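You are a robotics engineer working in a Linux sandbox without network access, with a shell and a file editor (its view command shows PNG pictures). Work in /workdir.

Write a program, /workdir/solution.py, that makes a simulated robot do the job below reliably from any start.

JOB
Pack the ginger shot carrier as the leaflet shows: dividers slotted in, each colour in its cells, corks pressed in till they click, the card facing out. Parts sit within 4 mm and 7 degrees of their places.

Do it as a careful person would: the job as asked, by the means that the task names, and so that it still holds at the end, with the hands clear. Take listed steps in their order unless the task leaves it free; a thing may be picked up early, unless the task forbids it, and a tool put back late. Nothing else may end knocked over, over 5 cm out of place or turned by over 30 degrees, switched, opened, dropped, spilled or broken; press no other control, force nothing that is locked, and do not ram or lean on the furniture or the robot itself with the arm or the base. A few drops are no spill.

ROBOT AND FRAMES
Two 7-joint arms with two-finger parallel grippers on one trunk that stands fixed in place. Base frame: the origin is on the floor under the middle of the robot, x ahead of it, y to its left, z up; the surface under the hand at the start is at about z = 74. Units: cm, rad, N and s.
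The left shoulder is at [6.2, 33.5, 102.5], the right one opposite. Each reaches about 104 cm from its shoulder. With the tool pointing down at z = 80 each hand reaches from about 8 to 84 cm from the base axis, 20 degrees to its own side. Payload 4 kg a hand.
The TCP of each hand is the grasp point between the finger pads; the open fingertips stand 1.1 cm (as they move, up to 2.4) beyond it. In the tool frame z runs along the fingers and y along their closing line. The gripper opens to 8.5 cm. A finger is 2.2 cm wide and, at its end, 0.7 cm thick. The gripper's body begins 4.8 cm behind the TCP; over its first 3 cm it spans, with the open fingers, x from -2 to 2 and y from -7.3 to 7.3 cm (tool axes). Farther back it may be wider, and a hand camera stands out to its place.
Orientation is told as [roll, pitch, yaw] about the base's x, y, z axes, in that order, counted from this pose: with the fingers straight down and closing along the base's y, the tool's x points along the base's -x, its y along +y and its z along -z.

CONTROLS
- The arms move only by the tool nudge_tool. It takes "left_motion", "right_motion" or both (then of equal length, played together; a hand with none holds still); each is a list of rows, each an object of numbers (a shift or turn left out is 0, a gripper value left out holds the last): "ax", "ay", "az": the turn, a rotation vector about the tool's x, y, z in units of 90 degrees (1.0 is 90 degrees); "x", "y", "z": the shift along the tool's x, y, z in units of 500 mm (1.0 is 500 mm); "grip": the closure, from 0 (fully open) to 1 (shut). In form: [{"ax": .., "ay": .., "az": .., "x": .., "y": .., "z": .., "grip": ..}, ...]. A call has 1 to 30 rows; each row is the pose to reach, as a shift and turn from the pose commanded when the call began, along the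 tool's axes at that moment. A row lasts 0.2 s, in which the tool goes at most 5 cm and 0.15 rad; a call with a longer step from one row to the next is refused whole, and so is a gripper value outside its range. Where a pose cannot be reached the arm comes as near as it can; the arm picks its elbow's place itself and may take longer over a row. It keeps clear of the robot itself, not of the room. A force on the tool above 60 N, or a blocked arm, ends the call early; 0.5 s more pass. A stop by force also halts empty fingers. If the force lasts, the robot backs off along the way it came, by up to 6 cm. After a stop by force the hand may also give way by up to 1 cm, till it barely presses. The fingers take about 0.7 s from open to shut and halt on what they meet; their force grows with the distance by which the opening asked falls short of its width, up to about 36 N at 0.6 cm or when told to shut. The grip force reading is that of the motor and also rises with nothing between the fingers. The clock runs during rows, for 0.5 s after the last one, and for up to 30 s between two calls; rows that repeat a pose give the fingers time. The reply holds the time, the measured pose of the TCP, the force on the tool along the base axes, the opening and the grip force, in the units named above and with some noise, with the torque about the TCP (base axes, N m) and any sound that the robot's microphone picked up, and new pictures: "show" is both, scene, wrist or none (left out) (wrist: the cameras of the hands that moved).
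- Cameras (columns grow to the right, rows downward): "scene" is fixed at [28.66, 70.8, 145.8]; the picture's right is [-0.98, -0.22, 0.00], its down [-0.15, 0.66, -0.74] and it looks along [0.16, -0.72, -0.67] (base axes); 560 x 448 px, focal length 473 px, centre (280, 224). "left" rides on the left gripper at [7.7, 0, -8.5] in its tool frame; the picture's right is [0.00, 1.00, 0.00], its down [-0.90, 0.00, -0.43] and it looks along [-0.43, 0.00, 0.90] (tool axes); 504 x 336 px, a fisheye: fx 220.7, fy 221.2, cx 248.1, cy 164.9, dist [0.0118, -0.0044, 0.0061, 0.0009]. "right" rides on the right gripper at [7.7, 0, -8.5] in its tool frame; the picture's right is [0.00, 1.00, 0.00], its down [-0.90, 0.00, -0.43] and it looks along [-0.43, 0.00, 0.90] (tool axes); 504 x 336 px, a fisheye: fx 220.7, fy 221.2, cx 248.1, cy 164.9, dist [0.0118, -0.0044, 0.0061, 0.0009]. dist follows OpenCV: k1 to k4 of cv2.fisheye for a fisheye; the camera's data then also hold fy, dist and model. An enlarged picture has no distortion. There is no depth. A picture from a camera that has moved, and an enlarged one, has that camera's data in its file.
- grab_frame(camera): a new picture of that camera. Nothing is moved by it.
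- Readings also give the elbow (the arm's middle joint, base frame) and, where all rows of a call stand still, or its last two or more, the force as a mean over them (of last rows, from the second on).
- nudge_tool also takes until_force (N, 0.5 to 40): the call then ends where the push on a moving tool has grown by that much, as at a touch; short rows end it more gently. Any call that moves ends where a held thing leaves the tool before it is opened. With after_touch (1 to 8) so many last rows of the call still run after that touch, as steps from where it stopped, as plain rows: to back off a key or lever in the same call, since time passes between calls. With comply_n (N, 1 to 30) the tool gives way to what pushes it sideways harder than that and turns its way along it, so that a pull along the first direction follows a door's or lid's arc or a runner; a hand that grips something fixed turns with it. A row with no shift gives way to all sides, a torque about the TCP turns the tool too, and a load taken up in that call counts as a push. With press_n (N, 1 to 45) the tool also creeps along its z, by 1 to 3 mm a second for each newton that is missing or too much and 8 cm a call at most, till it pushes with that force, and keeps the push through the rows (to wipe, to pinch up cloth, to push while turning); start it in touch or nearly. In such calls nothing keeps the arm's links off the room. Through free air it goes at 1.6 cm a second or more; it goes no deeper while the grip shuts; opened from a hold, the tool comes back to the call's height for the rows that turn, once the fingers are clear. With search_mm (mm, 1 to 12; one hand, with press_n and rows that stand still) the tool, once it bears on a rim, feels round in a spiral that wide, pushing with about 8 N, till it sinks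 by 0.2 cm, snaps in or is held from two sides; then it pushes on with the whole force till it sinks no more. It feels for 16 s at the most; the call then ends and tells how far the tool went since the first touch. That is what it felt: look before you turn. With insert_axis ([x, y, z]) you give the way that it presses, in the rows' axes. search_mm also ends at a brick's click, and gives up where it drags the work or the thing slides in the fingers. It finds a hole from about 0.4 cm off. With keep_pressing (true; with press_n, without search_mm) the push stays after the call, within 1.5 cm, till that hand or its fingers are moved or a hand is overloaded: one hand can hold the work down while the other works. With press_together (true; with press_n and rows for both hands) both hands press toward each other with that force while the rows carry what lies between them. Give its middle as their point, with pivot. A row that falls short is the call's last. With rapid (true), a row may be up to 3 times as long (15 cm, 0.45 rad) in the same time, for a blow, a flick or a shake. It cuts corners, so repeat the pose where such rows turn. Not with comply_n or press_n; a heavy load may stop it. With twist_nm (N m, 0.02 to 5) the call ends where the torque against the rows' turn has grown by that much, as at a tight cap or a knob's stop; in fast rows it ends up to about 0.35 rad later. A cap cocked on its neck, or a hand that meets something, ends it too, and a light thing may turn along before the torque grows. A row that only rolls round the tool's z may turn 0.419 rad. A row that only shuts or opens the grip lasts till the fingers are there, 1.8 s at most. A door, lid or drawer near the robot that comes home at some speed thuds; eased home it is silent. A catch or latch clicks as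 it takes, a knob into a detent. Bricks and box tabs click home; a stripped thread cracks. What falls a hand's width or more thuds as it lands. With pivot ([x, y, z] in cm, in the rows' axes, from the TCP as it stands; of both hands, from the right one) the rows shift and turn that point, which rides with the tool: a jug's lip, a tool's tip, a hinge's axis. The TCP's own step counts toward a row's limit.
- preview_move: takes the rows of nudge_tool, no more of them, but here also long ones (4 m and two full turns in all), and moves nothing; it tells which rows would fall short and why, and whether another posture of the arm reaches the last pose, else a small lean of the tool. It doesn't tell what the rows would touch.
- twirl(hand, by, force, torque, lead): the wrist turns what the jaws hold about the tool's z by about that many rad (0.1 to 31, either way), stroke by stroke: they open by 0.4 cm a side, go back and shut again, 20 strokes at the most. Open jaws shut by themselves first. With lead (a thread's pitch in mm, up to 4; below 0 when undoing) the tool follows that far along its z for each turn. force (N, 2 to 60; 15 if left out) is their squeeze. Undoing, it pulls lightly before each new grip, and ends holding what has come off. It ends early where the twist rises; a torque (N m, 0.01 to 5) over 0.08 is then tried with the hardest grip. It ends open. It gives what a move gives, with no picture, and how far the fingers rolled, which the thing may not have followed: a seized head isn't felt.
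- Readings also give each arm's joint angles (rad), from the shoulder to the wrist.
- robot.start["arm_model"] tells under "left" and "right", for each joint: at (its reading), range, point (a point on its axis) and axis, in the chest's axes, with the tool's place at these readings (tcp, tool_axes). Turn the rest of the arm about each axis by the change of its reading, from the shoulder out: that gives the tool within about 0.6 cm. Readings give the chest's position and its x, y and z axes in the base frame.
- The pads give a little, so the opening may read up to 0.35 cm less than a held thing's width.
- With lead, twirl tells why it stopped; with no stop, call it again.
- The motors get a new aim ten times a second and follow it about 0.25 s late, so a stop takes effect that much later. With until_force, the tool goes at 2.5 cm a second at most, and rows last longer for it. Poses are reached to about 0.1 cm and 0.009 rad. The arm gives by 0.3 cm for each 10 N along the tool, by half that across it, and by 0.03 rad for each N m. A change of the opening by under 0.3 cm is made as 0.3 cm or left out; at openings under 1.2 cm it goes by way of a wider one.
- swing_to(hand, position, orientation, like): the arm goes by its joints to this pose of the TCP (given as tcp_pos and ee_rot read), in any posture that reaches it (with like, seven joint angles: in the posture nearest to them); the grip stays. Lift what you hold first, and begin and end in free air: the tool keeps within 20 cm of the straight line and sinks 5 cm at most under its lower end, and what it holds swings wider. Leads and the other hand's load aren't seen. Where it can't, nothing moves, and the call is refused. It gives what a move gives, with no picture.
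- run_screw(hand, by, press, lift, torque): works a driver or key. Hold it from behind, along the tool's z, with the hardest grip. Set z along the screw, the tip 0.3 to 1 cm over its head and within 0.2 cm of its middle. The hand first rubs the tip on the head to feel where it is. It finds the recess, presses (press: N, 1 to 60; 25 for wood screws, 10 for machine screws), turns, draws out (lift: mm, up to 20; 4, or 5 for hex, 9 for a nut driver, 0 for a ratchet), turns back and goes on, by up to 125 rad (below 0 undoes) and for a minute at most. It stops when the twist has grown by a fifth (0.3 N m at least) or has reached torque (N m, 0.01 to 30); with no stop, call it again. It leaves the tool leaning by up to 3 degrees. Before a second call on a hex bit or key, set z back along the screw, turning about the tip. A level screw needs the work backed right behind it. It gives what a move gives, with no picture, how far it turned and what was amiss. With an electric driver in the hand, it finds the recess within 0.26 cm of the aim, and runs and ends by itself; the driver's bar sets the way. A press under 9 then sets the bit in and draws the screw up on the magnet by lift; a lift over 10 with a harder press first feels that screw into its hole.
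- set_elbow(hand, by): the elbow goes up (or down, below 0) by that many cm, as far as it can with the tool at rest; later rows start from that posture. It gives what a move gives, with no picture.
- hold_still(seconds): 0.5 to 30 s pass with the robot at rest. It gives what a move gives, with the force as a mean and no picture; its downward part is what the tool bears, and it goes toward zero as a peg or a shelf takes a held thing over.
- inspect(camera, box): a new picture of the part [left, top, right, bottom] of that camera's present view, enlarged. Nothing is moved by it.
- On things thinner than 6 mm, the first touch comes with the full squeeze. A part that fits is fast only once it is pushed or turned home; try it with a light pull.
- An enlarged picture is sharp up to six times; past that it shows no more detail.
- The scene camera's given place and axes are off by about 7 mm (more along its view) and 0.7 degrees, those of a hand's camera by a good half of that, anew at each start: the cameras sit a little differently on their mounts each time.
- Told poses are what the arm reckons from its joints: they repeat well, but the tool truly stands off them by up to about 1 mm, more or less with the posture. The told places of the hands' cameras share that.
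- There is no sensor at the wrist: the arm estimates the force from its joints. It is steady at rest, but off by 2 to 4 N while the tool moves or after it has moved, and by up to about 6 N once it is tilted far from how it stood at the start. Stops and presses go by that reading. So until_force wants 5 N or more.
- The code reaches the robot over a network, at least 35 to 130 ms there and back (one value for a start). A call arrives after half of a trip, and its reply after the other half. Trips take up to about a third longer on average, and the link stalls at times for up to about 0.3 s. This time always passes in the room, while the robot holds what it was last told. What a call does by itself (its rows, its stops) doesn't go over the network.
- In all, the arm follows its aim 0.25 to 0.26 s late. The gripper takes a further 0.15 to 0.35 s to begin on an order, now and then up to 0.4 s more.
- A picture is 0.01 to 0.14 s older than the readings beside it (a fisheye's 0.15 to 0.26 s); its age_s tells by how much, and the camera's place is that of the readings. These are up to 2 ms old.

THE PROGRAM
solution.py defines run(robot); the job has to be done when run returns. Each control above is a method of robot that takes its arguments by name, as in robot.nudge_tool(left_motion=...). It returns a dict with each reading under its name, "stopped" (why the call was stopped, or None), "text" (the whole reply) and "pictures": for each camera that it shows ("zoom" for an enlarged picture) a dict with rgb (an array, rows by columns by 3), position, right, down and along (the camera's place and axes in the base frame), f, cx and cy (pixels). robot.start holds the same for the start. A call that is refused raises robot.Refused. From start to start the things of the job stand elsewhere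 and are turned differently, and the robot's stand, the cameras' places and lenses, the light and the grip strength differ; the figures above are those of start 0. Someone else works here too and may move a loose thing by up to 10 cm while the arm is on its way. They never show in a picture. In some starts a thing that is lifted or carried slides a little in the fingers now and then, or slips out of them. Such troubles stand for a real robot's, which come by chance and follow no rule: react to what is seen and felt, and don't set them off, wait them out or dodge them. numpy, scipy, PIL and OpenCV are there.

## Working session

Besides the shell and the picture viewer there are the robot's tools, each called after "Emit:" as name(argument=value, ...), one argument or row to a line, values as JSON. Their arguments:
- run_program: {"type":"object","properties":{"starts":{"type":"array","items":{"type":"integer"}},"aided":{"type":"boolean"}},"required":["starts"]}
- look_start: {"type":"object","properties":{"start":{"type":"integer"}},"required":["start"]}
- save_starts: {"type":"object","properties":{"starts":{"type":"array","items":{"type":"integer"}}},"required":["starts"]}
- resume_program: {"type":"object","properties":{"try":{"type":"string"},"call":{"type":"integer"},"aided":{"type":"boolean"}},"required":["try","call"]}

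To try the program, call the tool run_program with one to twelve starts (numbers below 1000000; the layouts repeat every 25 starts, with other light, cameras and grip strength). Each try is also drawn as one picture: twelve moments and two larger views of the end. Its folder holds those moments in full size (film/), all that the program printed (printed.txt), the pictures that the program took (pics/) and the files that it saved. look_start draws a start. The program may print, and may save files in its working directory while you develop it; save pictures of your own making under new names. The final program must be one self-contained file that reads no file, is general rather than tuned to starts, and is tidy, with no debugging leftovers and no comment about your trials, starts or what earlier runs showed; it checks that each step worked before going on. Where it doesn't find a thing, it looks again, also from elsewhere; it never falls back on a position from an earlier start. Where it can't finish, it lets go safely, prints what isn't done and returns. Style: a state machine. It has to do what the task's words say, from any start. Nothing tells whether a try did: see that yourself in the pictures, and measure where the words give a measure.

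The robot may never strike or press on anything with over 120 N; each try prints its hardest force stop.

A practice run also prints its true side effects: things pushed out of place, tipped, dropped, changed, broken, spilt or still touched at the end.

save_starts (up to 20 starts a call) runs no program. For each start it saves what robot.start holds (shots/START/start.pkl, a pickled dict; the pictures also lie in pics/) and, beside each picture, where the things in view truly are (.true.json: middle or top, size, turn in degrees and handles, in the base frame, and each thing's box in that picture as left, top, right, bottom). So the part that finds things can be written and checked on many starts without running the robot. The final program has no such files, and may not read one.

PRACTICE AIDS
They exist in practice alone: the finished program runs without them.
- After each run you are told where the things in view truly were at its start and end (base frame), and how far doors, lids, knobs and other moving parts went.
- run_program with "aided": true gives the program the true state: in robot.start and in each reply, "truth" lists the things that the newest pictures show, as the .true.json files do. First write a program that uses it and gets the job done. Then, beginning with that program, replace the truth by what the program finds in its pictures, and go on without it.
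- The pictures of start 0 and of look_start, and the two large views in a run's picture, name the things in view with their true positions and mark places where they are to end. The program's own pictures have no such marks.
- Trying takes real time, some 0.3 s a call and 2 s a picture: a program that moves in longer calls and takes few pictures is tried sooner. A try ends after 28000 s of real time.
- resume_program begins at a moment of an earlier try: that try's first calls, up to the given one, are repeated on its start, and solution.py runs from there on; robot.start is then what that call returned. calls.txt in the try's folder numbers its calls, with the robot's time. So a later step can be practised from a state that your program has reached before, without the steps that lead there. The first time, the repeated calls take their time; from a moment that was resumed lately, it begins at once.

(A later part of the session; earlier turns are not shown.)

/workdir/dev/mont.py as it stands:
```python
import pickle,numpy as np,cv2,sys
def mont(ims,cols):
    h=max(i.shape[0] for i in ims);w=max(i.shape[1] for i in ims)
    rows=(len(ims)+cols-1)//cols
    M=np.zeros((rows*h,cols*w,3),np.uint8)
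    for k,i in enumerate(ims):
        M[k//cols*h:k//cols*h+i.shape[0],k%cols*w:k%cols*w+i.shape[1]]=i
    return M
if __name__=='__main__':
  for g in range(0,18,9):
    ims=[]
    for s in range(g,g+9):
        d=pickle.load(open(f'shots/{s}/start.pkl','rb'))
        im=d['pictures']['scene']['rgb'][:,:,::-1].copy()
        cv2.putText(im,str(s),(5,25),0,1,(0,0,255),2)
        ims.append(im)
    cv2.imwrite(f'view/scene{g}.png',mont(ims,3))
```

```bash
cd /workdir/dev && cat src/c_arm.py src/d_vision.py
```

```text
# ---------------------------------------------------------------------------- arms

WIDEST = 8.5
PARK_POSE = np.array([40.0, 47.0, 108.0, 0.0, 0.0, np.pi / 2])   # of the left hand
PARK_POSTURE = [-0.35, 0.2, 0.0, 1.5, 0.0, 1.45, 1.9]
MIRROR = np.array([1, -1, 1, -1, 1, -1])


class Chain:
    """An arm's joints, to foresee where its links go and whether it reaches."""

    def __init__(self, model, chest):
        self.zero = np.array(model["at"])
        self.limits = np.array(model["range"])
        self.axes = np.array(model["axis"]) @ chest.R.T
        self.points = chest(model["point"])
        self.tool = chest @ Frame(model["tcp"], np.array(model["tool_axes"]).T)
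        self.skew = np.array([np.cross(np.eye(3), axis) for axis in unit(self.axes)])
        self.skew_squared = self.skew @ self.skew

    def forward(self, joints):
        """The tool's frame, and each joint's axis and a point on it."""
        change = (joints - self.zero)[:, None, None]
        turns = np.eye(3) + np.sin(change) * self.skew + (1 - np.cos(change)) * self.skew_squared
        axes, points = np.empty((7, 3)), np.empty((7, 3))
        R, p = np.eye(3), np.zeros(3)
        for i in range(7):
            axes[i], points[i] = R @ self.axes[i], R @ self.points[i] + p
            R = R @ turns[i]
            p = points[i] - R @ self.points[i]
        return Frame(R @ self.tool.p + p, R @ self.tool.R), axes, points

    def track(self, joints, goal, margin=0.06):
        """The joints after the least change that brings the tool to a nearby frame, or None."""
        for _ in range(6):
            tool, axes, points = self.forward(joints)
            error = np.r_[(goal.p - tool.p) / 100, np.cross(tool.R.T, goal.R.T).sum(0) / 2]
            if np.abs(error).max() < 2e-3:
                inside = (joints > self.limits[:, 0] + margin) & (joints < self.limits[:, 1] - margin)
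                return joints if inside.all() and joints[3] > 0.25 else None
            jacobian = np.r_[np.cross(axes, tool.p - points).T / 100, axes.T]
            joints = joints + jacobian.T @ np.linalg.solve(jacobian @ jacobian.T + 1e-5 * np.eye(6), error)
        return None


class Arm:
    """One arm with its gripper and camera. Its poses are in the base frame, less `offset`."""

    def __init__(self, robot, side, readings):
        self.robot, self.side, self.readings = robot, side, readings
        chest = Frame(readings["chest position"], np.array(readings["chest axes"]).T)
        self.chain = Chain(readings["arm_model"][side], chest)
        self.mirror = np.ones(6) if side == "left" else MIRROR
        self.offset = np.zeros(3)          # how far this arm's readings stand off the other's
        self.mount_error = Frame()         # the camera's true place, in its told axes
        self.aim = self.measured()         # the pose last commanded
        picture = readings["pictures"][side]
        self.lens = picture["f"], np.array([picture["cx"], picture["cy"]])
        self.picture_size = np.array(picture["rgb"].shape[1::-1])
        self.mount = tool_frame(self.aim).inverse() @ camera_frame(picture)

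    def read(self, name):
        return np.array(self.readings[f"{self.side}_{name}"], float)

    def measured(self, near_yaw=0.0):
        pose = np.r_[self.read("tcp_pos") - self.offset, self.read("ee_rot")]
        pose[5] = near_yaw + wrap(pose[5] - near_yaw)
        return pose

    @property
    def pose(self):
        return self.measured(self.aim[5])

    @property
    def frame(self):
        return tool_frame(self.pose)

    @property
    def joints(self):
        return self.read("joint angles")

    @property
    def opening(self):
        return float(self.read("opening"))

    def call(self, control, **arguments):
        reply = getattr(self.robot, control)(**arguments)
        self.readings.update(reply)
        return reply

    def rows(self, poses, opening=None):
        """Poses as rows: shifts and turns from the aim, along the tool's axes."""
        back = tool_frame(self.aim).inverse()
        rows = []
        for pose in poses:
            step = back @ tool_frame(pose)
            values = np.r_[step.p / 50, turn_vector(step.R) / (np.pi / 2)]
            rows.append(dict(zip(("x", "y", "z", "ax", "ay", "az"), values.tolist())))
            if opening is not None:
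                rows[-1]["grip"] = float(np.clip(1 - opening / WIDEST, 0, 1))
        return {f"{self.side}_motion": rows}

    def move(self, *goals, stride=4.8, opening=None, settle=False, **guards):
        """Go through the goals in straight lines. Gives why the move ended early, or None."""
        poses, start = [], self.aim
        for goal in goals:
            poses += [start] * bool(poses) + list(steps(start, goal, stride))
            start = goal
        poses += [start] * 2 * settle
        while poses:
            count = sum(1 for _ in itertools.takewhile(
                lambda pose: np.linalg.norm(pose[3:] - self.aim[3:]) < 3.0, poses[:30]))
            batch, poses = poses[:count], poses[count:]
            reply = self.call("nudge_tool", **self.rows(batch, opening), **guards)
            self.aim = self.measured((self.aim[5] + batch[-1][5]) / 2)
            if reply["stopped"] or "out of reach" in reply["text"]:
                return reply["stopped"] or "out of reach"
            # In free air the arm stands within half a motor step of its aim.
            slack = np.inf if guards else np.repeat([0.06, 0.005], 3)
            self.aim = np.clip(batch[-1], self.aim - slack, self.aim + slack)
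        return None

    def grip(self, opening):
        """Drive the fingers to an opening and wait till they are there."""
        return self.call("nudge_tool", **self.rows([self.aim], opening))

    def wait(self, seconds):
        return self.call("hold_still", seconds=seconds)

    def reset_posture(self):
        """Swing to the parking pose with the elbow up and the wrist unwound."""
        pose = PARK_POSE * self.mirror
        try:
            self.call("swing_to", hand=self.side, position=pose[:3].tolist(),
                      orientation=pose[3:].tolist(), like=PARK_POSTURE)
        except self.robot.Refused:
            return False
        self.aim = self.measured(pose[5])
        return True

    def sight_pose(self, target, distance, yaw, pitch=0.0, roll=0.0):
        """The pose from which the camera sees the target just ahead of the fingertips."""
        pose = np.array([0, 0, 0, roll, pitch, yaw])
        eye = np.asarray(target) - distance * tool_frame(pose).R @ unit(np.array([-0.22, 0, 1]))
        return moved(pose, eye - tool_frame(pose)(self.mount.p))

    def look(self, target, radius):
        """An enlarged picture of the ball of that radius round the target."""
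        local = (self.frame @ self.mount @ self.mount_error).inverse()(target)
        focal, centre = self.lens
        middle = centre + focal * np.arccos(unit(local)[2]) * unit(local[:2])
        half = np.clip(focal * np.arctan(radius / np.linalg.norm(local)), 42, self.picture_size[1] / 2)
        middle = np.clip(middle, half, self.picture_size - half)
        corners = np.r_[middle - half, middle + half].round().astype(int).tolist()
        reply = self.robot.inspect(camera=self.side, box=corners)
        return View(reply["pictures"]["zoom"], self)


def camera_frame(picture):
    return Frame(picture["position"], np.array([picture["right"], picture["down"], picture["along"]]).T)


# ---------------------------------------------------------------------------- vision

class View:
    """An enlarged picture from a hand's camera. It follows later changes of the calibration."""

    def __init__(self, picture, arm):
        self.arm = arm
        self.told = camera_frame(picture)
        self.focal, self.centre = picture["f"], np.array([picture["cx"], picture["cy"]]) - 0.5
        self.size = np.array(picture["rgb"].shape[1::-1])
        self.log_rgb = np.log(picture["rgb"].astype(np.float32) + 12)
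        self.blurred = {}
        tip, half = fingertip(arm.opening), arm.opening / 2
        self.fingers = [box((-6, 2.2), (-7.5, 7.5), (-9, -4.6))]
        for s in SIGNS:
            self.fingers += [box((-1.25, 1.25), (s * (half - 0.08), s * (half + 1.6)), (tip - 3.9, tip + 0.15)),
                             box((-2.1, 2.1), (s * (half + 0.1), s * (half + 4.5)), (-5, tip - 3.2))]

    @property
    def eye(self):
        return self.told.shifted(-self.arm.offset) @ self.arm.mount_error

    @property
    def tool(self):
        return self.told.shifted(-self.arm.offset) @ self.arm.mount.inverse()

    def project(self, points):
        local = self.eye.inverse()(points)
        return self.centre + self.focal * local[..., :2] / np.maximum(local[..., 2:], 0.1)

    def scale(self, point):
        """Pixels to the cm at a point."""
        return self.focal / max(self.eye.inverse()(point)[2], 0.1)

    def shows(self, points, solids=(), border=3):
        """Which points lie in the picture, and behind neither the fingers nor the solids."""
        pixels, eye, tool = self.project(points), self.eye.p, self.tool
        seen = ((pixels > border) & (pixels < self.size - border)).all(-1)
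        for solid in [finger.within(tool) for finger in self.fingers] + list(solids):
            seen[seen] = ~solid.hides(points[seen], eye)
        return seen

    def tint_image(self, tint, known, blur):
        """How much of a tint each pixel has; NaN on the fingers and the known parts."""
        image = cv2.GaussianBlur(self.log_rgb @ unit(np.float32(tint)), (0, 0), min(blur, 10))
        hulls = [self.tool(finger.corners) for finger in self.fingers[1:]]
        for points in hulls + [part.frame(hull) for part in known for hull in part.shape.hulls]:
            if self.eye.inverse()(points)[:, 2].min() > 0.5:
                cv2.fillConvexPoly(image, cv2.convexHull(self.project(points).astype(np.int32)), np.nan)
        return image

    def sample(self, pixels, blur=1.0):
        """Log R, G, B at an array of pixels (rows, columns, 2), after a blur of about that width."""
        level = max(0, round(np.log2(blur / 0.8)))
        if level not in self.blurred:
            self.blurred[level] = cv2.GaussianBlur(self.log_rgb, (0, 0), 0.8 * 2 ** level)
        return cv2.remap(self.blurred[level], pixels.astype(np.float32), None, cv2.INTER_LINEAR,
                         borderMode=cv2.BORDER_REPLICATE)


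def along_lines(starts, ends, spacing):
    """Points evenly spread along lines, and the lines' directions there."""
    reached = np.r_[0, np.cumsum(np.linalg.norm(ends - starts, axis=1))]
    at = np.arange(spacing / 2, reached[-1], spacing)
    line = np.searchsorted(reached, at) - 1
    directions = unit(ends - starts)[line]
    return starts[line] + directions * (at - reached[line])[:, None], directions


def outline(part, view, blockers):
    """A part's visible lines as points, pixels, normals and whether its tint lies inside them."""
    shape, spacing = part.shape, part.radius / 12
    lines = []
    for hull in shape.hulls:
        points = part.frame(hull)
        ring = points[cv2.convexHull(view.project(points).astype(np.float32), returnPoints=False)[:, 0]]
        lines.append(along_lines(ring, np.roll(ring, -1, axis=0), spacing))
    if len(shape.edges):
        lines.append(along_lines(*part.frame(shape.edges).swapaxes(0, 1), spacing))
    points, directions = map(np.vstack, zip(*lines))
    tinted = (np.arange(len(points)) < len(lines[0][0])) & any(shape.tint)
    seen = view.shows(points, blockers + ([] if shape in BOTTLES else part.solids))
    points, directions = points[seen], directions[seen]
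    pixels = view.project(points)
    tangents = unit(view.project(points + 0.01 * directions) - pixels)
    return points, pixels, np.c_[tangents[:, 1], -tangents[:, 0]], tinted[seen]


def find_edges(view, pixels, normals, tints, reach, blur):
    """Along each normal, how far off its edge lies (pixels) and how strong it is.

    The outline is first slid as a whole, by up to `reach`, onto the best fitting edges.
    Where a point has a tint, edges with that tint on their inner side count more.
    """
    step = blur * 0.75
    count = int(1.4 * reach / step) + 4
    offsets = step * np.arange(-count, count + 1)
    lines = pixels[:, None] + offsets[:, None] * normals[:, None]
    aside = 2 * blur * normals[:, None, ::-1] * (1, -1)
    profile = sum(view.sample(lines + k * aside, blur) for k in (-1, 0, 1)) / 3
    rise = profile[:, :-4] - profile[:, 4:]
    slope = np.maximum(np.linalg.norm(rise, axis=2) + 0.8 * np.einsum("pkc,pc->pk", rise, tints), 0)
    offsets, rows = offsets[2:-2], np.arange(len(pixels))

    grid = np.linspace(-1, 1, 17)
    slides = reach * np.array([(a, b) for a in grid for b in grid if a * a + b * b <= 1])
    table = ndimage.maximum_filter1d(slope / (slope + 0.15), 1 + 2 * int(reach / 12 / step + 0.5), axis=1)
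    columns = np.rint((normals @ slides.T - offsets[0]) / step).astype(int)
    scores = table[rows[:, None], columns].mean(0) * (1 - 0.1 * (slides ** 2).sum(1) / reach ** 2)
    expected = normals @ slides[np.argmax(scores)]

    inner = slope[:, 1:-1]
    peaks = (inner >= slope[:, :-2]) & (inner > slope[:, 2:])
    nearness = np.exp(-((offsets[1:-1] - expected[:, None]) / max(reach / 2.5, 2 * blur)) ** 2)
    best = np.argmax(peaks * inner / (inner + 0.1) * nearness, axis=1) + 1
    before, peak, after = (slope[rows, best + k] for k in (-1, 0, 1))
    vertex = np.clip((after - before) / (2 * peak - before - after + 1e-9) / 2, -0.5, 0.5)
    return offsets[best] + step * vertex, peak * peaks[rows, best - 1]


def fit(part, views, spread, reach=0.5, others=(), axes=np.eye(3), calibrate=False, finest=0.1):
    """The part moved onto the edges that the views show, and how well it then matches.

    `spread` is how far its guess may be off: three shifts and three turns about its middle,
    along `axes`. The search for edges narrows from `reach` to `finest`. With `calibrate`
    the mounting of the views' camera is fitted too.
    """
    part, tint = replace(part), unit(np.array(part.shape.tint))
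    stiffness = 1 / np.r_[spread, np.repeat([0.5, 0.01] if calibrate else [1e-6, 1e-6], 3)] ** 2
    blockers = [[solid for other in others if in_the_way(other, part, view) for solid in other.solids]
                for view in views]
    total = np.zeros(12)
    for reach in [*np.geomspace(reach, finest, 2 + int(2 * np.log(reach / finest))), finest]:
        slopes, gaps, weights, widths = [np.zeros((0, 12))], [[]], [[]], [[]]
        for view, solids in zip(views, blockers):
            points, pixels, normals, tinted = outline(part, view, solids)
            if len(points) < 3:
                continue
            eye, scale = view.eye, view.scale(part.middle)
            width, blur = max(reach * scale, 2.5), max(0.8, scale / 50)
            gap, contrast = find_edges(view, pixels, normals, np.outer(tinted, tint), width, blur)
            local = eye.inverse()(points)
            pull = np.c_[normals, -(normals * local[:, :2]).sum(1) / local[:, 2]] * view.focal / local[:, 2:]
            push = pull @ eye.R.T
            slopes.append(np.c_[push @ axes, np.cross(points - part.middle, push) @ axes,
                                -pull, -np.cross(local, pull)])
            gaps.append(gap)
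            weights.append(contrast ** 2 / (contrast ** 2 + 0.06 ** 2))
            widths.append(np.full(len(gap), width / 4))
        slopes, gaps, weights, widths = map(np.concatenate, (slopes, gaps, weights, widths))
        change = np.zeros(12)
        for softness in (4, 2, 1.5, 1.5):
            misses = (gaps - slopes @ change) / widths
            trust = weights / (1 + (misses / softness) ** 2) ** 2 / widths ** 2 / 4
            change = np.linalg.solve(slopes.T * trust @ slopes + np.diag(stiffness),
                                     slopes.T * trust @ gaps - stiffness * total)
        total += change
        middle, spin = part.middle, turn(axes @ change[3:6])
        part.frame = Frame(middle + axes @ change[:3] + spin @ (part.frame.p - middle), spin @ part.frame.R)
        borne_out = (weights / (1 + (misses / 1.5) ** 4)).sum()
        part.match, part.evidence = borne_out / (len(weights) + 5), borne_out - 0.35 * len(weights)
        if calibrate:
            arm = views[0].arm
            arm.mount_error = arm.mount_error @ Frame(change[6:9], turn(change[9:]))
    return part


def in_the_way(other, part, view):
    """Whether another part may hide some of this one in a view."""
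    if other.shape is FITTINGS:
        return part.shape in PLATES
    ray, to_other = view.eye.p - part.middle, other.middle - part.middle
    nearest = ray * np.clip(to_other @ ray / (ray @ ray), 0, 1)
    return np.linalg.norm(to_other - nearest) < other.radius + part.radius


def scan(views, spots, inner, outer, tint, known=(), blur=0.3):
    """For each spot and pair of offsets, how much more tint the views show at the inner one.

    Known parts and the fingers are left out. Gives the mean over the views and their number.
    """
    total, count = np.zeros((2, len(spots), len(outer)))
    for view in views:
        near = np.flatnonzero((np.abs(view.project(spots) / view.size - 0.5) < 0.55 + np.abs(outer).max() / 30).all(1))
        if not len(near):
            continue
        image = view.tint_image(tint, known, blur * view.scale(spots[near].mean(0)))
        for some in np.array_split(near, 1 + len(near) // 20000):
            inside, outside = (cv2.remap(image, view.project(spots[some, None] + offsets).astype(np.float32), None,
                                         cv2.INTER_NEAREST, borderValue=np.nan) for offsets in (inner, outer))
            contrast = np.clip(inside - outside, -0.3, 0.5)
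            total[some] += np.nan_to_num(contrast)
            count[some] += np.isfinite(contrast)
    return total / (count + 0.5), count


def ground_grid(xs, ys, step):
    return np.array([(x, y, 0) for x in np.arange(*xs, step) for y in np.arange(*ys, step)])


def peaks(spots, scores, least, apart):
    """The best spots, from the highest score down to `least`, at least `apart` from each other."""
    scores = scores.copy()
    while scores.max(initial=-np.inf) > least:
        best = np.argmax(scores)
        yield best
        scores[np.linalg.norm((spots - spots[best])[:, :2], axis=1) < apart] = -np.inf
```

```bash
cd /workdir/dev && cat src/e_scene.py src/f_plan.py
```

```text
# ---------------------------------------------------------------------------- scene

STOCK = {SHORT: 2, HANDLE: 1, CARD: 1, GINGER: 2, TURMERIC: 2, BEETROOT: 2, CORK: 6}
SURE = {SHORT: 0.5, HANDLE: 0.45, CARD: 0.45, GINGER: 0.35, TURMERIC: 0.35, BEETROOT: 0.35, CORK: 0.55}
CORK_ON_RIMS = 1.06                                # a cork's tilt on the rims of its cap and plug
FLAT = [1, 1, 0.1, 1e-3, 1e-3, 0.1]                # spreads for `fit`: a part on a known level
FREE = [1, 1, 0.3, 0.1, 0.1, 0.3]                  # a part that may lean


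def find_crate(views, table_height):
    """The crate: a reddish block on the pale board, borne out by its edges."""
    spots = ground_grid((28, 72), (-30, 30), 1.0) + (table_height + 1) * Z
    sides = np.array([(a, b, 0) for a in (-1, 0, 1) for b in (-1, 0, 1) if a or b])
    inner, outer = sides * (CRATE_X - 1.5, CRATE_Y - 1.5, 0) + 3 * Z, sides * (CRATE_X + 3, CRATE_Y + 3, 0) + 3 * Z
    guesses = []
    for yaw in np.linspace(-0.6, 0.6, 13):
        spin = turn(yaw * Z)
        scores = scan(views, spots, inner @ spin.T, outer @ spin.T, (1, -1, -0.3))[0].clip(max=0.25).mean(1)
        guesses += [(scores[i], spots[i], yaw) for i in itertools.islice(peaks(spots, scores, 0.03, 3), 2)]
    guesses.sort(key=lambda guess: -guess[0])
    fits = [fit(Part(CRATE, placed(spot, yaw)), views, [2, 2, 1, 1e-4, 1e-4, 0.2], 2.0, finest=0.4)
            for _, spot, yaw in guesses[:8]]
    return max((part for part in fits if part.match > 0.5), key=lambda part: part.match, default=None)


def colour_of(bottle, views):
    """Which drink a bottle holds, by the hue of its most colourful spots."""
    points = bottle.frame(rings((0.6, 5.0), (0.6, 6.0), (0.6, 7.0), count=6))
    samples = np.vstack([view.sample(view.project(points)[None], 1.5)[0][view.shows(points)] for view in views])
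    samples = samples[np.argsort(np.ptp(samples, axis=1))[len(samples) // 2:]]
    red, green, blue = np.exp(samples.T)
    hue = np.degrees(np.median(np.arctan2(np.sqrt(3) * (green - blue), 2 * red - green - blue)))
    bottle.hue = hue
    return GINGER if hue > 44 else TURMERIC if hue > 12 else BEETROOT


class Scene:
    """What is known of the bench: the kit, the leaflet, and the loose and the packed parts."""

    def __init__(self, crate):
        self.crate, self.leaflet = crate, None
        self.loose, self.packed = [], []

    def parts(self, without=None):
        """Everything that may hide something from a camera."""
        parts = [self.crate, self.leaflet, Part(FITTINGS, self.crate.frame), *self.loose, *self.packed]
        return [part for part in parts if part not in (None, without)]

    def solids(self, without=None):
        """Everything that a hand must keep off, with the wall and what lies past the table's ends."""
        room = [TABLE, BOARD, RACK, box((48, 60), (-120, 120), (-1, 150))]
        room += [box((-22, 48), (s * 64, s * 120), (-1, 26)) for s in SIGNS]
        return ([solid.within(self.crate.frame) for solid in room]
                + [solid for part in self.parts(without) for solid in part.solids])

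    def ground(self, points):
        """The height of the table or the board under the points."""
        local = self.crate.frame.inverse()(points)
        return self.crate.frame.p[2] - (np.abs(local[..., :2]) > BOARD.half[:2]).any(-1)

    def missing(self, shape):
        return STOCK[shape] - sum(part.shape is shape for part in self.loose + self.packed)

    def views_of(self, part, views, count=4):
        """The views that show most of a part, largest first."""
        points = part.frame(part.shape.hulls[0][::3])
        others = [other for other in self.parts(part) if other.shape in (LEAFLET, HANDLE)]
        shares = [view.shows(points, [s for other in others for s in other.solids]).mean() for view in views]
        rated = [(share * view.scale(part.middle), view) for share, view in zip(shares, views) if share > 0.5]
        return [view for _, view in sorted(rated, key=lambda pair: -pair[0])[:count]]

    def refit(self, part, views, spread=FLAT, reach=0.7, **options):
        return fit(part, views, spread, reach, self.parts(part), **options)

    def find_leaflet(self, views):
        """The leaflet: a white sheet that leans back from the table."""
        spots = self.crate.frame(ground_grid((16, 42), (-30, 30), 1.0) - Z)
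        across, up = np.linspace(-19, 19, 7)[:, None] * Y, np.array([2, 5, 9])[:, None] * LEAFLET_LEAN
        inner = np.vstack([across + 0.8 * LEAFLET_LEAN, up + 20 * Y, up - 20 * Y])
        outer = np.vstack([across - 1.2 * X, up + 22.3 * Y, up - 22.3 * Y])
        guesses = []
        for yaw in self.crate.frame.yaw + np.linspace(-0.5, 0.5, 17):
            spin = turn(yaw * Z)
            scores = scan(views, spots, inner @ spin.T, outer @ spin.T, LEAFLET.tint)[0].clip(max=0.25).mean(1)
            guesses.append((scores.max(), Part(LEAFLET, placed(spots[scores.argmax()] + 0.4 * Z, yaw))))
        found = fit(max(guesses, key=lambda guess: guess[0])[1], views, [2, 2, 0.3, 1e-3, 0.05, 0.1], 1.5, finest=0.2)
        self.leaflet = found if found.match > 0.5 else self.leaflet

    def take_stock(self, views):
        """Bring the loose parts up to date: drop those that have gone, find those that are missing."""
        for part in list(self.loose):
            near = self.views_of(part, views)
            if len(near) > 1:
                found = self.refit(part, near)
                part.frame, part.match = found.frame, found.match
                if found.match < SURE[part.shape]:
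                    self.loose.remove(part)
        self.find_plates(views)
        self.find_round(views, TURMERIC, (GINGER, TURMERIC), (6.0, 2.0), (0.5, 3.2))
        self.find_round(views, BEETROOT, (BEETROOT,), (6.0, 2.0), (0.5, 3.2))
        self.find_round(views, CORK, (CORK,), (1.9, 1.1), (1.0, 2.2))

    def is_free(self, part):
        return all(np.linalg.norm(part.middle - other.middle) > 2.2 for other in self.loose + self.packed)

    def find_plates(self, views):
        """Look in each stand for the dividers and the card."""
        for stand in STANDS:
            foot = self.crate.frame @ Frame(stand.frame.p * (1, 1, 0))
            guesses = [Part(shape, foot) for shape in PLATES if self.missing(shape) > 0]
            fits = [self.refit(guess, near, reach=0.5) for guess in guesses
                    if self.is_free(guess) and (near := self.views_of(guess, views))]
            best = max(fits, key=lambda part: part.match, default=None)
            if best and best.match > SURE[best.shape]:
                self.loose.append(best)

    def find_round(self, views, model, kinds, heights, radii):
        """Find missing bottles or corks: blobs of the model's tint that its outline fits."""
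        if not any(self.missing(kind) > 0 for kind in kinds):
            return
        spots = self.crate.frame(ground_grid((-22, 38), (-60, 60), 0.5))
        spots[:, 2] = self.ground(spots)
        scores = np.max([np.sort(scan(views, spots, *(rings((radius, height), count=8) for radius in radii),
                                      model.tint, self.parts())[0], axis=1)[:, 2] for height in heights], axis=0)
        blobs = [spots[i] for i in itertools.islice(peaks(spots, scores, 0.05, 2.0), 30)]
        self.blobs = blobs
        for lying in (False, True):
            for spot in blobs:
                if not any(self.missing(kind) > 0 for kind in kinds):
                    return
                part = self.identify(model, spot, views, lying)
                if part and part.shape in kinds and self.missing(part.shape) > 0:
                    self.loose.append(part)

    def identify(self, model, spot, views, lying):
        """The bottle or cork that stands, or else lies, at a spot, if the views bear one out."""
        upright = resting(model, spot)
        views = self.views_of(upright, views)
        if len(views) < 2 or not self.is_free(upright):
            return None
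        guesses = [upright]
        if model is CORK:
            guesses.append(resting(model, spot, tilt=np.pi))
            if RACK.within(self.crate.frame).distance(spot[None])[0] < 0.1:
                guesses.append(resting(model, spot + (2 * RACK.half[2] - PLUG_LENGTH) * Z))
        if lying:
            guesses += [resting(model, spot, yaw, tilt) for yaw in np.linspace(0, 2 * np.pi, 12, endpoint=False)
                        for tilt in ((np.pi / 2, CORK_ON_RIMS) if model is CORK else (np.pi / 2,))]
        reach = 0.9 if model is CORK else 2.0
        rough = [self.refit(guess, views[:3], [1, 1, 1e-3, 1e-3, 1e-3, 0.3], reach, finest=0.3) for guess in guesses]
        rough.sort(key=lambda part: -part.evidence)
        fits = [self.refit(part, views, FREE, 0.4) for part in rough[:4]]
        fits = [part for part, guess in zip(fits, rough) if abs(part.lowest - guess.lowest) < 0.45]
        best = max(fits, key=lambda part: part.evidence, default=None)
        if best: self.tried = getattr(self, "tried", []) + [(best, lying)]
        if not best or best.match < SURE[model] + (0 if lying else 0.15) or not self.is_free(best):
            return None
        if not lying and best.frame.tilt > 0.12:
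            return None
        if min(best.frame.tilt, np.pi - best.frame.tilt) < 0.12:
            level = placed(best.frame.p, tilt=np.pi * round(best.frame.tilt / np.pi))
            best = self.refit(replace(best, frame=level), views, [1, 1, 0.3, 1e-3, 1e-3, 1e-3], 0.2)
        best.shape = CORK if model is CORK else colour_of(best, views)
        return best


def resting(shape, spot, yaw=0.0, tilt=0.0, turned=None):
    """A part with its middle over a spot and its lowest point on it."""
    part = Part(shape, placed((0, 0, 0), yaw, tilt) if turned is None else Frame(R=turned))
    part.frame = part.frame.shifted(spot - np.r_[part.middle[:2], part.lowest])
    return part


# ---------------------------------------------------------------------------- planning

STEEPEST = 1.0            # the most that a hand leans near the table
HOVER = 6.0               # how far above its grasp a hand stops to look
BESIDE_CAMERA = (0.0, np.pi)


def hand_balls(opening):
    """Balls (x, y, z, radius) in the tool's frame that cover the hand, the bulky parts with room to spare."""
    tip, half = fingertip(opening), opening / 2
    finger = [(x, half + out, tip - up, radius) for up, out, radius, width in (
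        (0.35, 0.35, 0.36, 0.8), (1.0, 0.42, 0.43, 0.75), (1.8, 0.55, 0.56, 0.6), (2.6, 0.7, 0.7, 0.5),
        (3.4, 0.8, 0.8, 0.4), (4.3, 1.6, 1.0, 0.5), (5.2, 2.2, 1.05, 0.7), (5.2, 0.6, 1.0, 1.0))
        for x in (-width, 0, width)]
    finger += [(x, y, z, 1.3) for x in (-0.8, 0.8) for z in (-4.6, -6.2, -7.8)
               for y in (1.0, 3.0, 5.0 + opening / 7.5)]
    body = [(0, 0, z, 4.3) for z in range(-11, -18, -3)] + [(0, 0, z, 5.5) for z in range(-22, -35, -4)]
    body += [(8.2, 0, -9.9, 2.4), (5.5, 0, -11.5, 2.2)] + [(-4.6, y, z, 1.9) for y in (-1, 1) for z in (-9.3, -11.7)]
    body += [(x, y, -15.4, 2.6) for x in (4.5, 6.8) for y in (-3.2, 0, 3.2)]
    return np.array(finger + [(x, -y, z, r) for x, y, z, r in finger] + body)


def held_balls(shape, hold):
    """Points on a held part, as balls in the tool's frame."""
    points = np.vstack([along_lines(hull, np.roll(hull, -1, axis=0), 1.5)[0] for hull in shape.hulls])
    return np.c_[hold(points), np.zeros(len(points))]


def clearance(balls, poses, solids, enough=3.0):
    """The least gap between the solids and the balls, which ride on the tool through the poses."""
    centres = np.vstack([tool_frame(pose)(balls[:, :3]) for pose in poses])
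    return gap_between(centres, np.tile(balls[:, 3], len(poses)), solids, enough)


def gap_between(centres, radii, solids, enough=3.0):
    for solid in solids:
        near = np.linalg.norm(centres - solid.frame.p, axis=1) - radii < np.linalg.norm(solid.half) + enough
        if near.any():
            enough = min(enough, (solid.distance(centres[near]) - radii[near]).min())
    return enough


@dataclass
class Grasp:
    hold: Frame           # the part's frame in the tool's
    pose: np.ndarray
    width: float
    opening: float
    cost: float

    @property
    def release(self):
        return min(self.opening, self.width + 0.9)


@dataclass
class Plan:
    arm: Arm
    part: Part
    grasp: Grasp
    goal: Frame           # where the part is to be let go
    goal_yaw: float       # of the hand, with its winding
    packs: bool           # whether the goal is the part's place in the crate


def signed_tilt(frame, yaw):
    """How far a frame's z leans toward the direction `yaw`."""
    return np.arctan2(frame.R[:2, 2] @ (np.cos(yaw), np.sin(yaw)), frame.R[2, 2])


def grasps(part, ground, pitches):
    """Ways to take a part with the fingers closing level: plates by their faces, the others across their axis."""
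    frame, axis = part.frame, part.frame.R[:, 2]
    if part.shape in PLATES:
        yaws = frame.yaw + np.array([-np.pi / 2, np.pi / 2])
        top, width = part.shape.hulls[0].max(0)[2], 2 * part.shape.hulls[0].max(0)[0]
        depth, best, shifts = {SHORT: (2.2, 0, (0, -1.5, 1.5, 3, -3)), HANDLE: (2.2, -1.5, (-1.5, -3, 0, 3)),
                               CARD: (0.9, 0, (0, -1.5, 1.5))}[part.shape]
        holds = [(frame((0, 0, top)), shift, depth, width, width + spare, abs(shift - best) / 3 + 0.3 * (spare < 1))
                 for shift in shifts for spare in (1.6, 0.9)]
    else:
        standing = abs(axis[2]) > 0.995
        yaws = (np.linspace(0, 2 * np.pi, 24, endpoint=False) if standing
                else np.arctan2(axis[1], axis[0]) + np.array([0, np.pi]))
        height, depth, width = ((1.9, 0.65, 2 * CAP_RADIUS) if part.shape is CORK
                                else (8.5, 0.9, 2 * NECK_RADIUS) if axis[2] > 0.9 and max(map(abs, pitches)) < 0.1
                                else (8.8, 0.7, 2 * NECK_RADIUS) if axis[2] > 0.9 else (4.2, 0.9, 2 * BOTTLE_RADIUS))
        holds = [(frame(height * Z), 0, depth, width, width + spare, 0.3 * (spare < 1)) for spare in (1.6, 0.9)]
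    for yaw, pitch, (contact, shift, depth, width, opening, cost) in itertools.product(yaws, pitches, holds):
        pose = np.r_[contact, 0, pitch, yaw]
        tool = tool_frame(pose).R
        pose[:3] += shift * np.array([np.cos(yaw), np.sin(yaw), 0]) + (depth - fingertip(width)) * tool[:, 2]
        pose[2] += max(0, ground + 0.22 - (contact[2] - depth * np.cos(pitch) - 1.1 * abs(np.sin(pitch))))
        yield Grasp(tool_frame(pose).inverse() @ frame, pose, width, opening, cost + abs(pitch))


class Planner:
    """Finds grasps and routes that keep the hand and the arm clear of the scene."""

    def __init__(self, arms):
        self.arms, self.scene = arms, None
        self.robot_solids = {arm: [] for arm in arms}
        for arm in arms:
            parked = PARK_POSE * arm.mirror
            _, _, points = arm.chain.forward(np.array(PARK_POSTURE))
            column = rod(points[1] - 30 * Z, points[1], 6.5)
            body = [rod(points[1], points[3], 9), rod(points[3], points[5], 9), rod(points[5], parked[:3] + 8 * Z, 11)]
            for other in arms:
                self.robot_solids[other] += [column] + body * (other is not arm)

    def solids(self, arm, without=None):
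        return self.robot_solids[arm] + (self.scene.solids(without) if self.scene else [])

    def route(self, start, goal, balls, solids):
        """Waypoints straight up, across at the least height that is clear, and straight down."""
        if np.linalg.norm((goal - start)[:2]) < 1.5 and np.abs(goal - start)[3:].max() < 0.15:
            return [goal]
        for height in max(start[2], goal[2]) + np.arange(0, 26, 2.0):
            up, over = moved(start, (height - start[2]) * Z), moved(goal, (height - goal[2]) * Z)
            if clearance(balls, [up, *steps(up, over, 2.0)], solids, 1.3) > 1.2:
                return [up] * (height > start[2]) + [over] + [goal] * (height > goal[2])
        return None

    def follow(self, arm, joints, waypoints, solids):
        """The arm's joints at the end of the waypoints; None if it can't follow them or its forearm isn't clear."""
        forearm = []
        for start, goal in zip(waypoints, waypoints[1:]):
            for pose in steps(start, goal, 7.0, 0.25):
                joints = arm.chain.track(joints, tool_frame(pose))
                if joints is None:
                    return None
                forearm.append(np.linspace(*arm.chain.forward(joints)[2][[3, 5]], 5))
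        centres = np.vstack(forearm)
        return joints if gap_between(centres, np.full(len(centres), 6.0), solids, 1.0) > 0 else None

    def travel(self, arm, start, joints, goal, balls, solids, beyond=()):
        """Waypoints to a pose, in whichever winding of the wrist gets there and on by the shifts `beyond`."""
        change = wrap(goal[5] - start[5])
        for yaw in start[5] + np.array([change, change - 2 * np.pi * np.sign(change)]):
            if abs(joints[6] - arm.mirror[5] * (yaw - start[5])) > 4.2:
                continue
            wound = np.r_[goal[:5], yaw]
            waypoints = self.route(start, wound, balls, solids)
            if waypoints is None:
                continue
            end = self.follow(arm, joints, [start, *waypoints, *(moved(wound, shift) for shift in beyond)], solids)
            if end is not None:
                return waypoints, end
        return None, None

    def clear_grasps(self, arm, part, pitches, yaw_now):
        """The grasps that the hand can come down to, the best first."""
        solids, rated = self.solids(arm, part), []
        solids = [solid for solid in solids if solid.distance(part.middle[None])[0] < 45]
        for grasp in grasps(part, float(self.scene.ground(part.middle)), pitches):
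            balls = hand_balls(grasp.opening)
            gap = clearance(balls, [grasp.pose], solids, 1.5)
            if gap > 0.12:
                grasp.cost += 0.4 * (1.5 - gap) ** 2 + 0.05 * abs(wrap(grasp.pose[5] - yaw_now))
                rated.append(grasp)
        for grasp in sorted(rated, key=lambda grasp: grasp.cost):
            way_down = [moved(grasp.pose, height * Z) for height in np.arange(1, 14, 1.5)]
            if clearance(hand_balls(grasp.opening), way_down, solids, 0.2) > 0.12:
                yield grasp

    def reach(self, arm, start, joints, grasp):
        """The grasp as the wrist winds to it, and the joints there; None if it is out of reach."""
        waypoints, joints = self.travel(arm, start, joints, moved(grasp.pose, HOVER * Z),
                                        hand_balls(grasp.opening), self.solids(arm), [-HOVER * Z])
        return waypoints and (replace(grasp, pose=np.r_[grasp.pose[:5], waypoints[-1][5]]), joints)

    def deliver(self, arm, part, grasp, joints, goal, rise):
        """The hand's pose and the joints with the part at a goal; None if there is no clear way."""
        solids = self.solids(arm, part)
        pose = tool_pose(goal @ grasp.hold.inverse())
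        way_down = [moved(pose, height * Z) for height in np.arange(0, rise + 8, 1.5)]
        if clearance(hand_balls(grasp.release), way_down, solids, 0.2) < 0.05:
            return None
        balls = np.vstack([hand_balls(grasp.width), held_balls(part.shape, grasp.hold)])
        waypoints, joints = self.travel(arm, grasp.pose, joints, moved(pose, rise * Z), balls, solids,
                                        [-rise * Z, 4 * Z])
        return waypoints and (moved(waypoints[-1], (4 - rise) * Z), joints)

    def packing(self, arm, part, place):
        """A plan that takes a standing part to its place in the crate."""
        target = self.scene.crate.frame @ place.frame
        for pitches in ((0,), (-0.3, 0.3, -0.55, 0.55)):
            for grasp in itertools.islice(self.clear_grasps(arm, part, pitches, arm.aim[5]), 14):
                reached = self.reach(arm, arm.aim, arm.joints, grasp)
                if not reached:
                    continue
                grasp, joints = reached
                if part.shape in PLATES:
                    goals = [target] + [target @ placed((0, 0, 0), np.pi)] * (part.shape is not CARD)
                    goals.sort(key=lambda goal: abs(wrap(goal.yaw - part.frame.yaw)))
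                else:
                    outward = self.scene.crate.frame.yaw + np.pi * (place.frame.p[0] > 0)
                    goals = [Frame(target.p, self.righted(grasp, yaw, 0.0)[0]) for yaw in (outward, outward + np.pi)]
                for goal in goals:
                    if end := self.deliver(arm, part, grasp, joints, goal, place.rise):
                        return Plan(arm, part, grasp, goal, end[0][5], True)
        return None

    @staticmethod
    def righted(grasp, yaw, tilt):
        """A held part's axes with the hand at a yaw and pitched till the part has that tilt; and that pitch."""
        now = signed_tilt(tool_frame(grasp.pose) @ grasp.hold, grasp.pose[5])
        pitch = min((grasp.pose[4] + wrap(s * tilt - now) for s in SIGNS), key=abs)
        return tool_frame(np.array([0, 0, 0, 0, pitch, yaw])).R @ grasp.hold.R, pitch

    def free_spots(self, arm, part, away_from=None):
        """Spots on the board with room round them and handy for the arm, the best first."""
        scene = self.scene
        spots = scene.crate.frame(ground_grid((-15, 11), (-36, 37), 2.0))
        room = np.min([solid.distance(spots + 0.7 * Z) for other in scene.parts(part) for solid in other.solids]
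                      + [RACK.within(scene.crate.frame).distance(spots)], axis=0)
        if away_from is not None:
            room = np.minimum(room, np.linalg.norm((spots - away_from)[:, :2], axis=1) - 6)
        span = np.linalg.norm((spots - arm.chain.points[1])[:, :2], axis=1)
        scores = (np.minimum(room, 11) - 0.4 * np.maximum(np.abs(span - 44) - 6, 0)
                  - 0.08 * np.linalg.norm(spots - part.middle, axis=1))
        scores[room < part.radius * (part.frame.tilt > 0.5) + 3.5] = -np.inf
        return [spots[i] for i in itertools.islice(peaks(spots, scores, -99, 5.0), 8)]

    def setting_down(self, arm, part, tilt, away_from=None):
        """A plan that sets a bottle or cork on a free spot with the given tilt, from where it can be taken on."""
        spots = self.free_spots(arm, part, away_from)
        for grasp in itertools.islice(self.turning_grasps(arm, part, tilt, arm.aim[5]), 8):
            reached = self.reach(arm, arm.aim, arm.joints, grasp)
            if not reached:
                continue
            grasp, joints = reached
            for spot, change in itertools.product(spots, sorted(np.arange(-5, 7) * np.pi / 6, key=abs)):
                laid = resting(part.shape, spot + 0.05 * Z, turned=self.righted(grasp, grasp.pose[5] + change, tilt)[0])
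                end = self.deliver(arm, part, grasp, joints, laid.frame, 2.0)
                if end and (tilt < 0.1 or self.can_turn(arm, part, laid, *end)):
                    return Plan(arm, part, grasp, laid.frame, end[0][5], False)
        return None

    def turning_grasps(self, arm, part, tilt, yaw_now):
        """The clear grasps from which the hand can bring a part to a tilt without leaning too far."""
        half = abs(part.frame.tilt - tilt) / 2
        pitches = sorted({round(s * half + extra, 2) for s in SIGNS for extra in (0, -0.2, 0.2, -0.45, 0.45)})
        rated = [(max(abs(grasp.pose[4]), abs(self.righted(grasp, 0, tilt)[1])), grasp) for grasp in
                 self.clear_grasps(arm, part, [pitch for pitch in pitches if abs(pitch) <= STEEPEST], yaw_now)]
        rated.sort(key=lambda pair: 3 * pair[0] + pair[1].cost - abs(pair[1].pose[4]))
        return [grasp for lean, grasp in rated if lean <= STEEPEST]

    def can_turn(self, arm, part, laid, pose, joints):
        """Whether the part, once it lies so, can be taken for its next turn toward upright."""
        kept, part.frame = part.frame, laid.frame
        options = self.turning_grasps(arm, part, next_tilt(part), pose[5])[:3]
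        possible = any(self.reach(arm, pose, joints, grasp) for grasp in options)
        part.frame = kept
        return possible


def next_tilt(part):
    """An upside-down part is first laid on its side; any other is stood up at once."""
    return np.pi / 2 if part.frame.tilt > 2.0 else 0.0
```

```bash
cd /workdir/dev && cat rec.py collect.py data.py t5.py
```

```text
# ================= DEV TAIL (never in the final program) =================
import pickle as _pickle, time as _time, traceback as _tb
_LOG=open('log.txt','w')
np.set_printoptions(precision=2,suppress=True,linewidth=200)
def dbg(*a): print(*a,file=_LOG,flush=True)
class Recorder:
    def __init__(s,robot):
        s._r=robot; s.Refused=robot.Refused; s.start=robot.start; s.calls=[]; s.tag=''; s.truth={}; s.n=0; s.clock=0
        s._keep('start',{},robot.start)
    def _keep(s,name,kw,r):
        c={k:v for k,v in r.items() if k!='pictures'}
        c['pictures']={k:{a:b for a,b in p.items() if a!='rgb'} for k,p in r.get('pictures',{}).items()}
        s.calls.append((name,kw,c,s.tag)); s.clock=r.get('clock',s.clock)
        t=r.get('truth')
        if t is not None: s.seen=t['things'] if isinstance(t,dict) else t
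    def __getattr__(s,name):
        f=getattr(s._r,name)
        def g(**kw):
            s.n+=1
            try: r=f(**kw)
            except s.Refused as e:
                s.calls.append((name,kw,{'refused':str(e)},s.tag)); dbg('  REFUSED',name,e); raise
            s._keep(name,kw,r)
            ex=[l for l in r['text'].splitlines() if not l.startswith(('left_','right_','chest','clock')) and 'joints allow' not in l] if name not in('inspect','grab_frame') else []
            if ex: dbg(f'  #{s.n} t{s.clock}',ex)
            return r
        return g
    def save(s): _pickle.dump(s.calls,open('calls.pkl','wb'))
def run(robot):
    rec=Recorder(robot)
    try: main(rec)
    except Exception: dbg(_tb.format_exc()); print(_tb.format_exc()[-600:])
    finally: rec.save()
class View:
    def __init__(s,*a): pass
def main(robot):
    rd=dict(robot.start); arms={h:Arm(robot,h,rd) for h in ('left','right')}
    rng=np.random.default_rng(int(abs(rd['left_tcp_pos'][0])*100))
    def go(a,pose,**k):
        q=a.joints
        for p in steps(a.aim,pose):
            q=a.chain.track(q,tool_frame(p))
            if q is None: dbg('predicted infeasible',a.side,pose); return False
        r=a.move(pose,settle=True,**k); dbg(a.side,pose,'q',a.joints,'dq',np.abs(q-a.joints).max().round(2),'err',(a.pose-pose).round(3)*[1,1,1,10,10,10],r,rd['clock']); return r is None
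    for a in arms.values():
        p=a.aim.copy(); p[2]=max(p[2],108); a.move(p); dbg(a.reset_posture(),a.joints,rd['clock'])
    T={}
    def note():
        for t in robot.seen: T[(t['name'],tuple(t['centre']))]=t
    for h,a in arms.items():
        robot.tag='survey'
        for x,y in ((42,42),(60,30),(42,16),(60,2)):
            go(a,np.array([x,y,108,0,0,np.pi/2])*a.mirror)
            for cx in (37,68):
                a.look(np.array([cx,(y+2)*a.mirror[1],75]),22); note()
        C=[np.array(t['centre'])-[14.5,0,0] for t in T.values() if 'card' in t['name']][0]; C[2]=78
        robot.tag='crate'
        for yaw,pitch,roll,off in ((0.1,0,.25,0),(0.1,-.3,-.2,0),(1.57,.1,0,0),(3.1,-.1,0,0)):
            go(a,a.sight_pose(C,26,*(np.array([yaw,pitch,roll])*a.mirror[[5,4,3]]))); a.look(C,11.5)
        robot.tag='close'
        todo=[t for t in T.values() if (t['centre'][1]>0)==(h=='left') or (h=='left' and 'cork' not in t['name'] and 'bottle' not in t['name'])]
        todo=[t for t in todo if h=='left' or 'card' not in t['name']]
        todo.sort(key=lambda t:abs(t['centre'][1]))
        for t in todo:
            c=np.array(t['centre']); yaw=(rng.uniform(.6,1.8) if c[0]>62 else rng.uniform(1,3.5))*a.mirror[5]
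            for k in range(2 if t['tilt'] or 'cork' in t['name'] else 1):
                p=np.array([c[0],c[1],94,0,0,yaw]); 
                if k: p[:3]=tool_frame(p)([-9,4,0])
                if c[0]>66: p[2]=98
                p[0]=min(p[0],70)
                if go(a,p): a.look(c,4 if 'cork' in t['name'] else 10 if 'handle' in t['name'] else 7)
        p=a.aim.copy(); p[2]=108; go(a,p); go(a,PARK_POSE*a.mirror)
    _pickle.dump(list(T.values()),open('truth.pkl','wb'))
import pickle,cv2,glob,numpy as np,sys,os
sys.path.insert(0,'/workdir/dev')
from mont import mont
def zooms(d): return sorted(glob.glob(d+'/pics/*_zoom.png'),key=lambda f:int(os.path.basename(f).split('_')[0]))
def load(d):
    calls=pickle.load(open(d+'/calls.pkl','rb')); state=dict(calls[0][2]); out=[]; fs=zooms(d)
    for i,(name,kw,r,tag) in enumerate(calls):
        state={**state,**{k:v for k,v in r.items() if k!='pictures'}}
        if name=='inspect':
            p=dict(r['pictures']['zoom']); p['rgb']=cv2.imread(fs[len(out)])[:,:,::-1].copy()
            out.append(dict(pic=p,cam=kw['camera'],tag=tag,state=state,n=i))
    return calls,out
def show(ims,name='a',cols=6,size=300):
    cv2.imwrite(f'/workdir/view/{name}.png',mont([cv2.resize(np.ascontiguousarray(im if im.ndim==3 else np.dstack([im]*3))[:,:,::-1].clip(0,255).astype(np.uint8),(size,size),interpolation=cv2.INTER_AREA) for im in ims],cols))
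import types
FLIP=False
def core():
    m=types.ModuleType('core'); sys.modules['core']=m
    exec(compile(''.join(open(f).read() for f in sorted(glob.glob('/workdir/dev/src/*.py'))),'/tmp/core.py','exec'),m.__dict__)
    open('/tmp/core.py','w').write(''.join(open(f).read() for f in sorted(glob.glob('/workdir/dev/src/*.py'))))
    return m
np.set_printoptions(precision=3,suppress=True,linewidth=170)
def start_of(d,calls):
    st=dict(calls[0][2]); st['pictures']={k:dict(v,rgb=np.zeros((336,504,3) if k!='scene' else (448,560,3),np.uint8)) for k,v in st['pictures'].items()}
    return st
def scene(m,d):
    calls,L=load(d); rd=start_of(d,calls)
    arms={h:m.Arm(None,h,rd) for h in('left','right')}; V=[]
    for l in L:
        rd.update(l['state']); v=m.View(l['pic'],arms[l['cam']]); v.tag=l['tag']; v.rgb=l['pic']['rgb']; v.n=l['n']; v.truth=l['state'].get('truth'); V.append(v)
    return arms,V
def truth_parts(m,T):
    T=T['things'] if isinstance(T,dict) else T; out=[]
    for t in T:
        n=t['name']; sh={'shor':m.SHORT,'hand':m.HANDLE,'labe':m.CARD,'ging':m.GINGER,'turm':m.TURMERIC,'beet':m.BEETROOT,'cork':m.CORK}.get(n[:4])
        if sh is None: continue
        f=m.placed((0,0,0),np.radians(t['yaw']+90+(180 if FLIP and sh in m.BOTTLES else 0)),np.radians(t['tilt'])); f.p=np.array(t['centre'])-f.R[:,2]*np.vstack(sh.hulls)[:,2].max()/2
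        out.append(m.Part(sh,f))
    return out
def overlay(m,v,parts,detail=True,crop=None,sc=2):
    im=cv2.resize(v.rgb,None,fx=sc,fy=sc,interpolation=cv2.INTER_CUBIC)
    for p in parts:
        for u in m.outline(p,v,[])[1]: cv2.circle(im,tuple(((u+.5)*sc).astype(int)),1,(0,0,255),-1)
    if crop is not None:
        c=(v.project(crop.middle)+.5)*sc; r=int(crop.radius*1.25*v.scale(crop.middle)*sc)
        im=cv2.getRectSubPix(im,(2*r,2*r),tuple(map(float,c)))
    return im
def calibrated(m,d):
    arms,V=scene(m,d); T=truth_parts(m,pickle.load(open(d+'/truth.pkl','rb')))
    C=[t for t in T if t.shape is m.CARD][0].frame.p-[14.5,0,0]
    for h,a in arms.items():
        vs=[v for v in V if v.arm is a and v.tag!='close' and v.shows(C[None]+[0,0,4])[0]]
        c=m.Part(m.CRATE,m.placed(C)); sp=[2,2,1,1e-4,1e-4,.1]
        c=m.fit(c,vs,sp,1.5,calibrate=True); c=m.fit(c,vs,sp,.2,calibrate=True); a.offset=c.frame.p-C
    return arms,V,T,m.Part(m.CRATE,m.placed(C))
from data import *
import time
m=core()
def report(sc,T):
    o=[]
    for t in T:
        f=min(sc.loose,key=lambda p:np.linalg.norm(p.middle-t.middle)); e=np.linalg.norm(f.middle-t.middle); ang=np.degrees(np.arccos(np.clip(f.frame.R[:,2]@t.frame.R[:,2],-1,1)))
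        bad=e>.25 or f.shape is not t.shape or ang>8
        o.append(('\033[0m' if 0 else '')+f"{t.shape.name[:2]}{f.match:.2f}"+(f"h{f.hue:.0f}" if hasattr(f,'hue') else '')+(f"T{np.degrees(t.frame.tilt):.0f}" if t.frame.tilt>.01 else '')+(f"!![{f.shape.name[:2]} e{e:.2f} a{ang:.0f} @{t.middle[:2].round()}]" if bad else ''))
    fp=[f"{p.shape.name[:2]}{p.match:.2f}" for p,l in getattr(sc,'tried',[]) if min(np.linalg.norm(p.middle-t.middle) for t in T)>2]
    return ' '.join(o)+' | false: '+' '.join(sorted(fp,key=lambda s:-float(s[2:]))[:4])
if __name__=='__main__':
  for d in sorted(sum([glob.glob(a) for a in sys.argv[1:]],[])):
    arms,V,T,crate=calibrated(m,d); vs=[v for v in V if v.tag=='survey']
    t=time.time(); sc=m.Scene(crate); sc.find_leaflet(vs); sc.take_stock(vs)
    print(d[5:],f'{time.time()-t:.0f}s',report(sc,T))
```

View /workdir/start0/pics/000_scene.png

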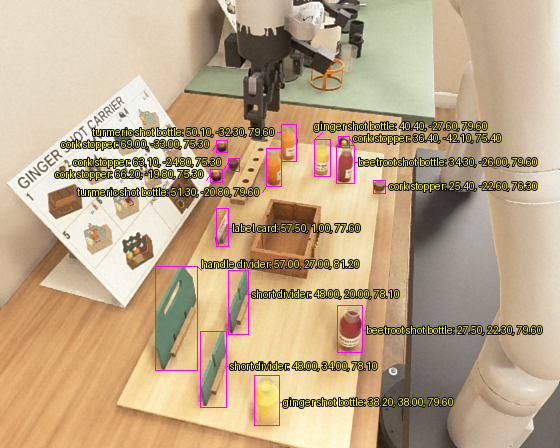

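```bash
cd /workdir && ls; ls runs | tail -30; ls shots | head -40; cat dev/tab.py; cat dev/mont.py; ls runs/014_start0 runs/014_start0/film
```

```text
dev
pics
runs
shots
solution.py
start0
view
002_start1
004_start7
005_start0
006_start0
007_start0
008_start0
009_start0
010_start0
011_start1
011_start11
011_start12
011_start14
011_start17
011_start2
011_start3
011_start8
012_start12
013_start12
014_start0
014_start16
014_start19
014_start5
0
1
10
11
12
13
14
15
16
17
18
19
2
20
21
22
23
24
25
26
27
28
29
3
4
5
6
7
8
9
import json,pickle,numpy as np
def truth(s):
    T={}
    for c in ('scene','left','right'):
        for t in json.load(open(f'shots/{s}/pics/000_{c}.true.json'))['things']:
            T[(t['name'],tuple(t['centre']))]=t
    return list(T.values())
if __name__=='__main__':
  for s in range(27):
    d=pickle.load(open(f'shots/{s}/start.pkl','rb'))
    T=truth(s)
    print('==',s,len(T),'L',d['left_tcp_pos'],'R',d['right_tcp_pos'],'cam',d['pictures']['scene']['position'],'chest',d['chest position'][2])
    def f(t): return f"{t['name'][:4]}({t['centre'][0]},{t['centre'][1]},{t['centre'][2]}|{t['yaw']:.0f}"+(f" T{t['tilt']}" if t['tilt'] else '')+')'
    print('  ',' '.join(f(t) for t in T if 'cork' not in t['name'] and 'bottle' not in t['name']))
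    print('  ',' '.join(f(t) for t in T if 'bottle' in t['name']))
    print('  ',' '.join(f(t)[4:] for t in T if 'cork' in t['name']))
import pickle,numpy as np,cv2,sys
def mont(ims,cols):
    h=max(i.shape[0] for i in ims);w=max(i.shape[1] for i in ims)
    rows=(len(ims)+cols-1)//cols
    M=np.zeros((rows*h,cols*w,3),np.uint8)
    for k,i in enumerate(ims):
        M[k//cols*h:k//cols*h+i.shape[0],k%cols*w:k%cols*w+i.shape[1]]=i
    return M
if __name__=='__main__':
  for g in range(0,18,9):
    ims=[]
    for s in range(g,g+9):
        d=pickle.load(open(f'shots/{s}/start.pkl','rb'))
        im=d['pictures']['scene']['rgb'][:,:,::-1].copy()
        cv2.putText(im,str(s),(5,25),0,1,(0,0,255),2)
        ims.append(im)
    cv2.imwrite(f'view/scene{g}.png',mont(ims,3))
runs/014_start0:
calls.pkl
calls.txt
film
film.png
log.txt
pics
printed.txt
solution.py
truth.pkl

runs/014_start0/film:
00_0s.png
01_15s.png
02_20s.png
03_31s.png
04_39s.png
05_52s.png
06_59s.png
07_72s.png
08_78s.png
09_91s.png
10_96s.png
11_106s.png
```

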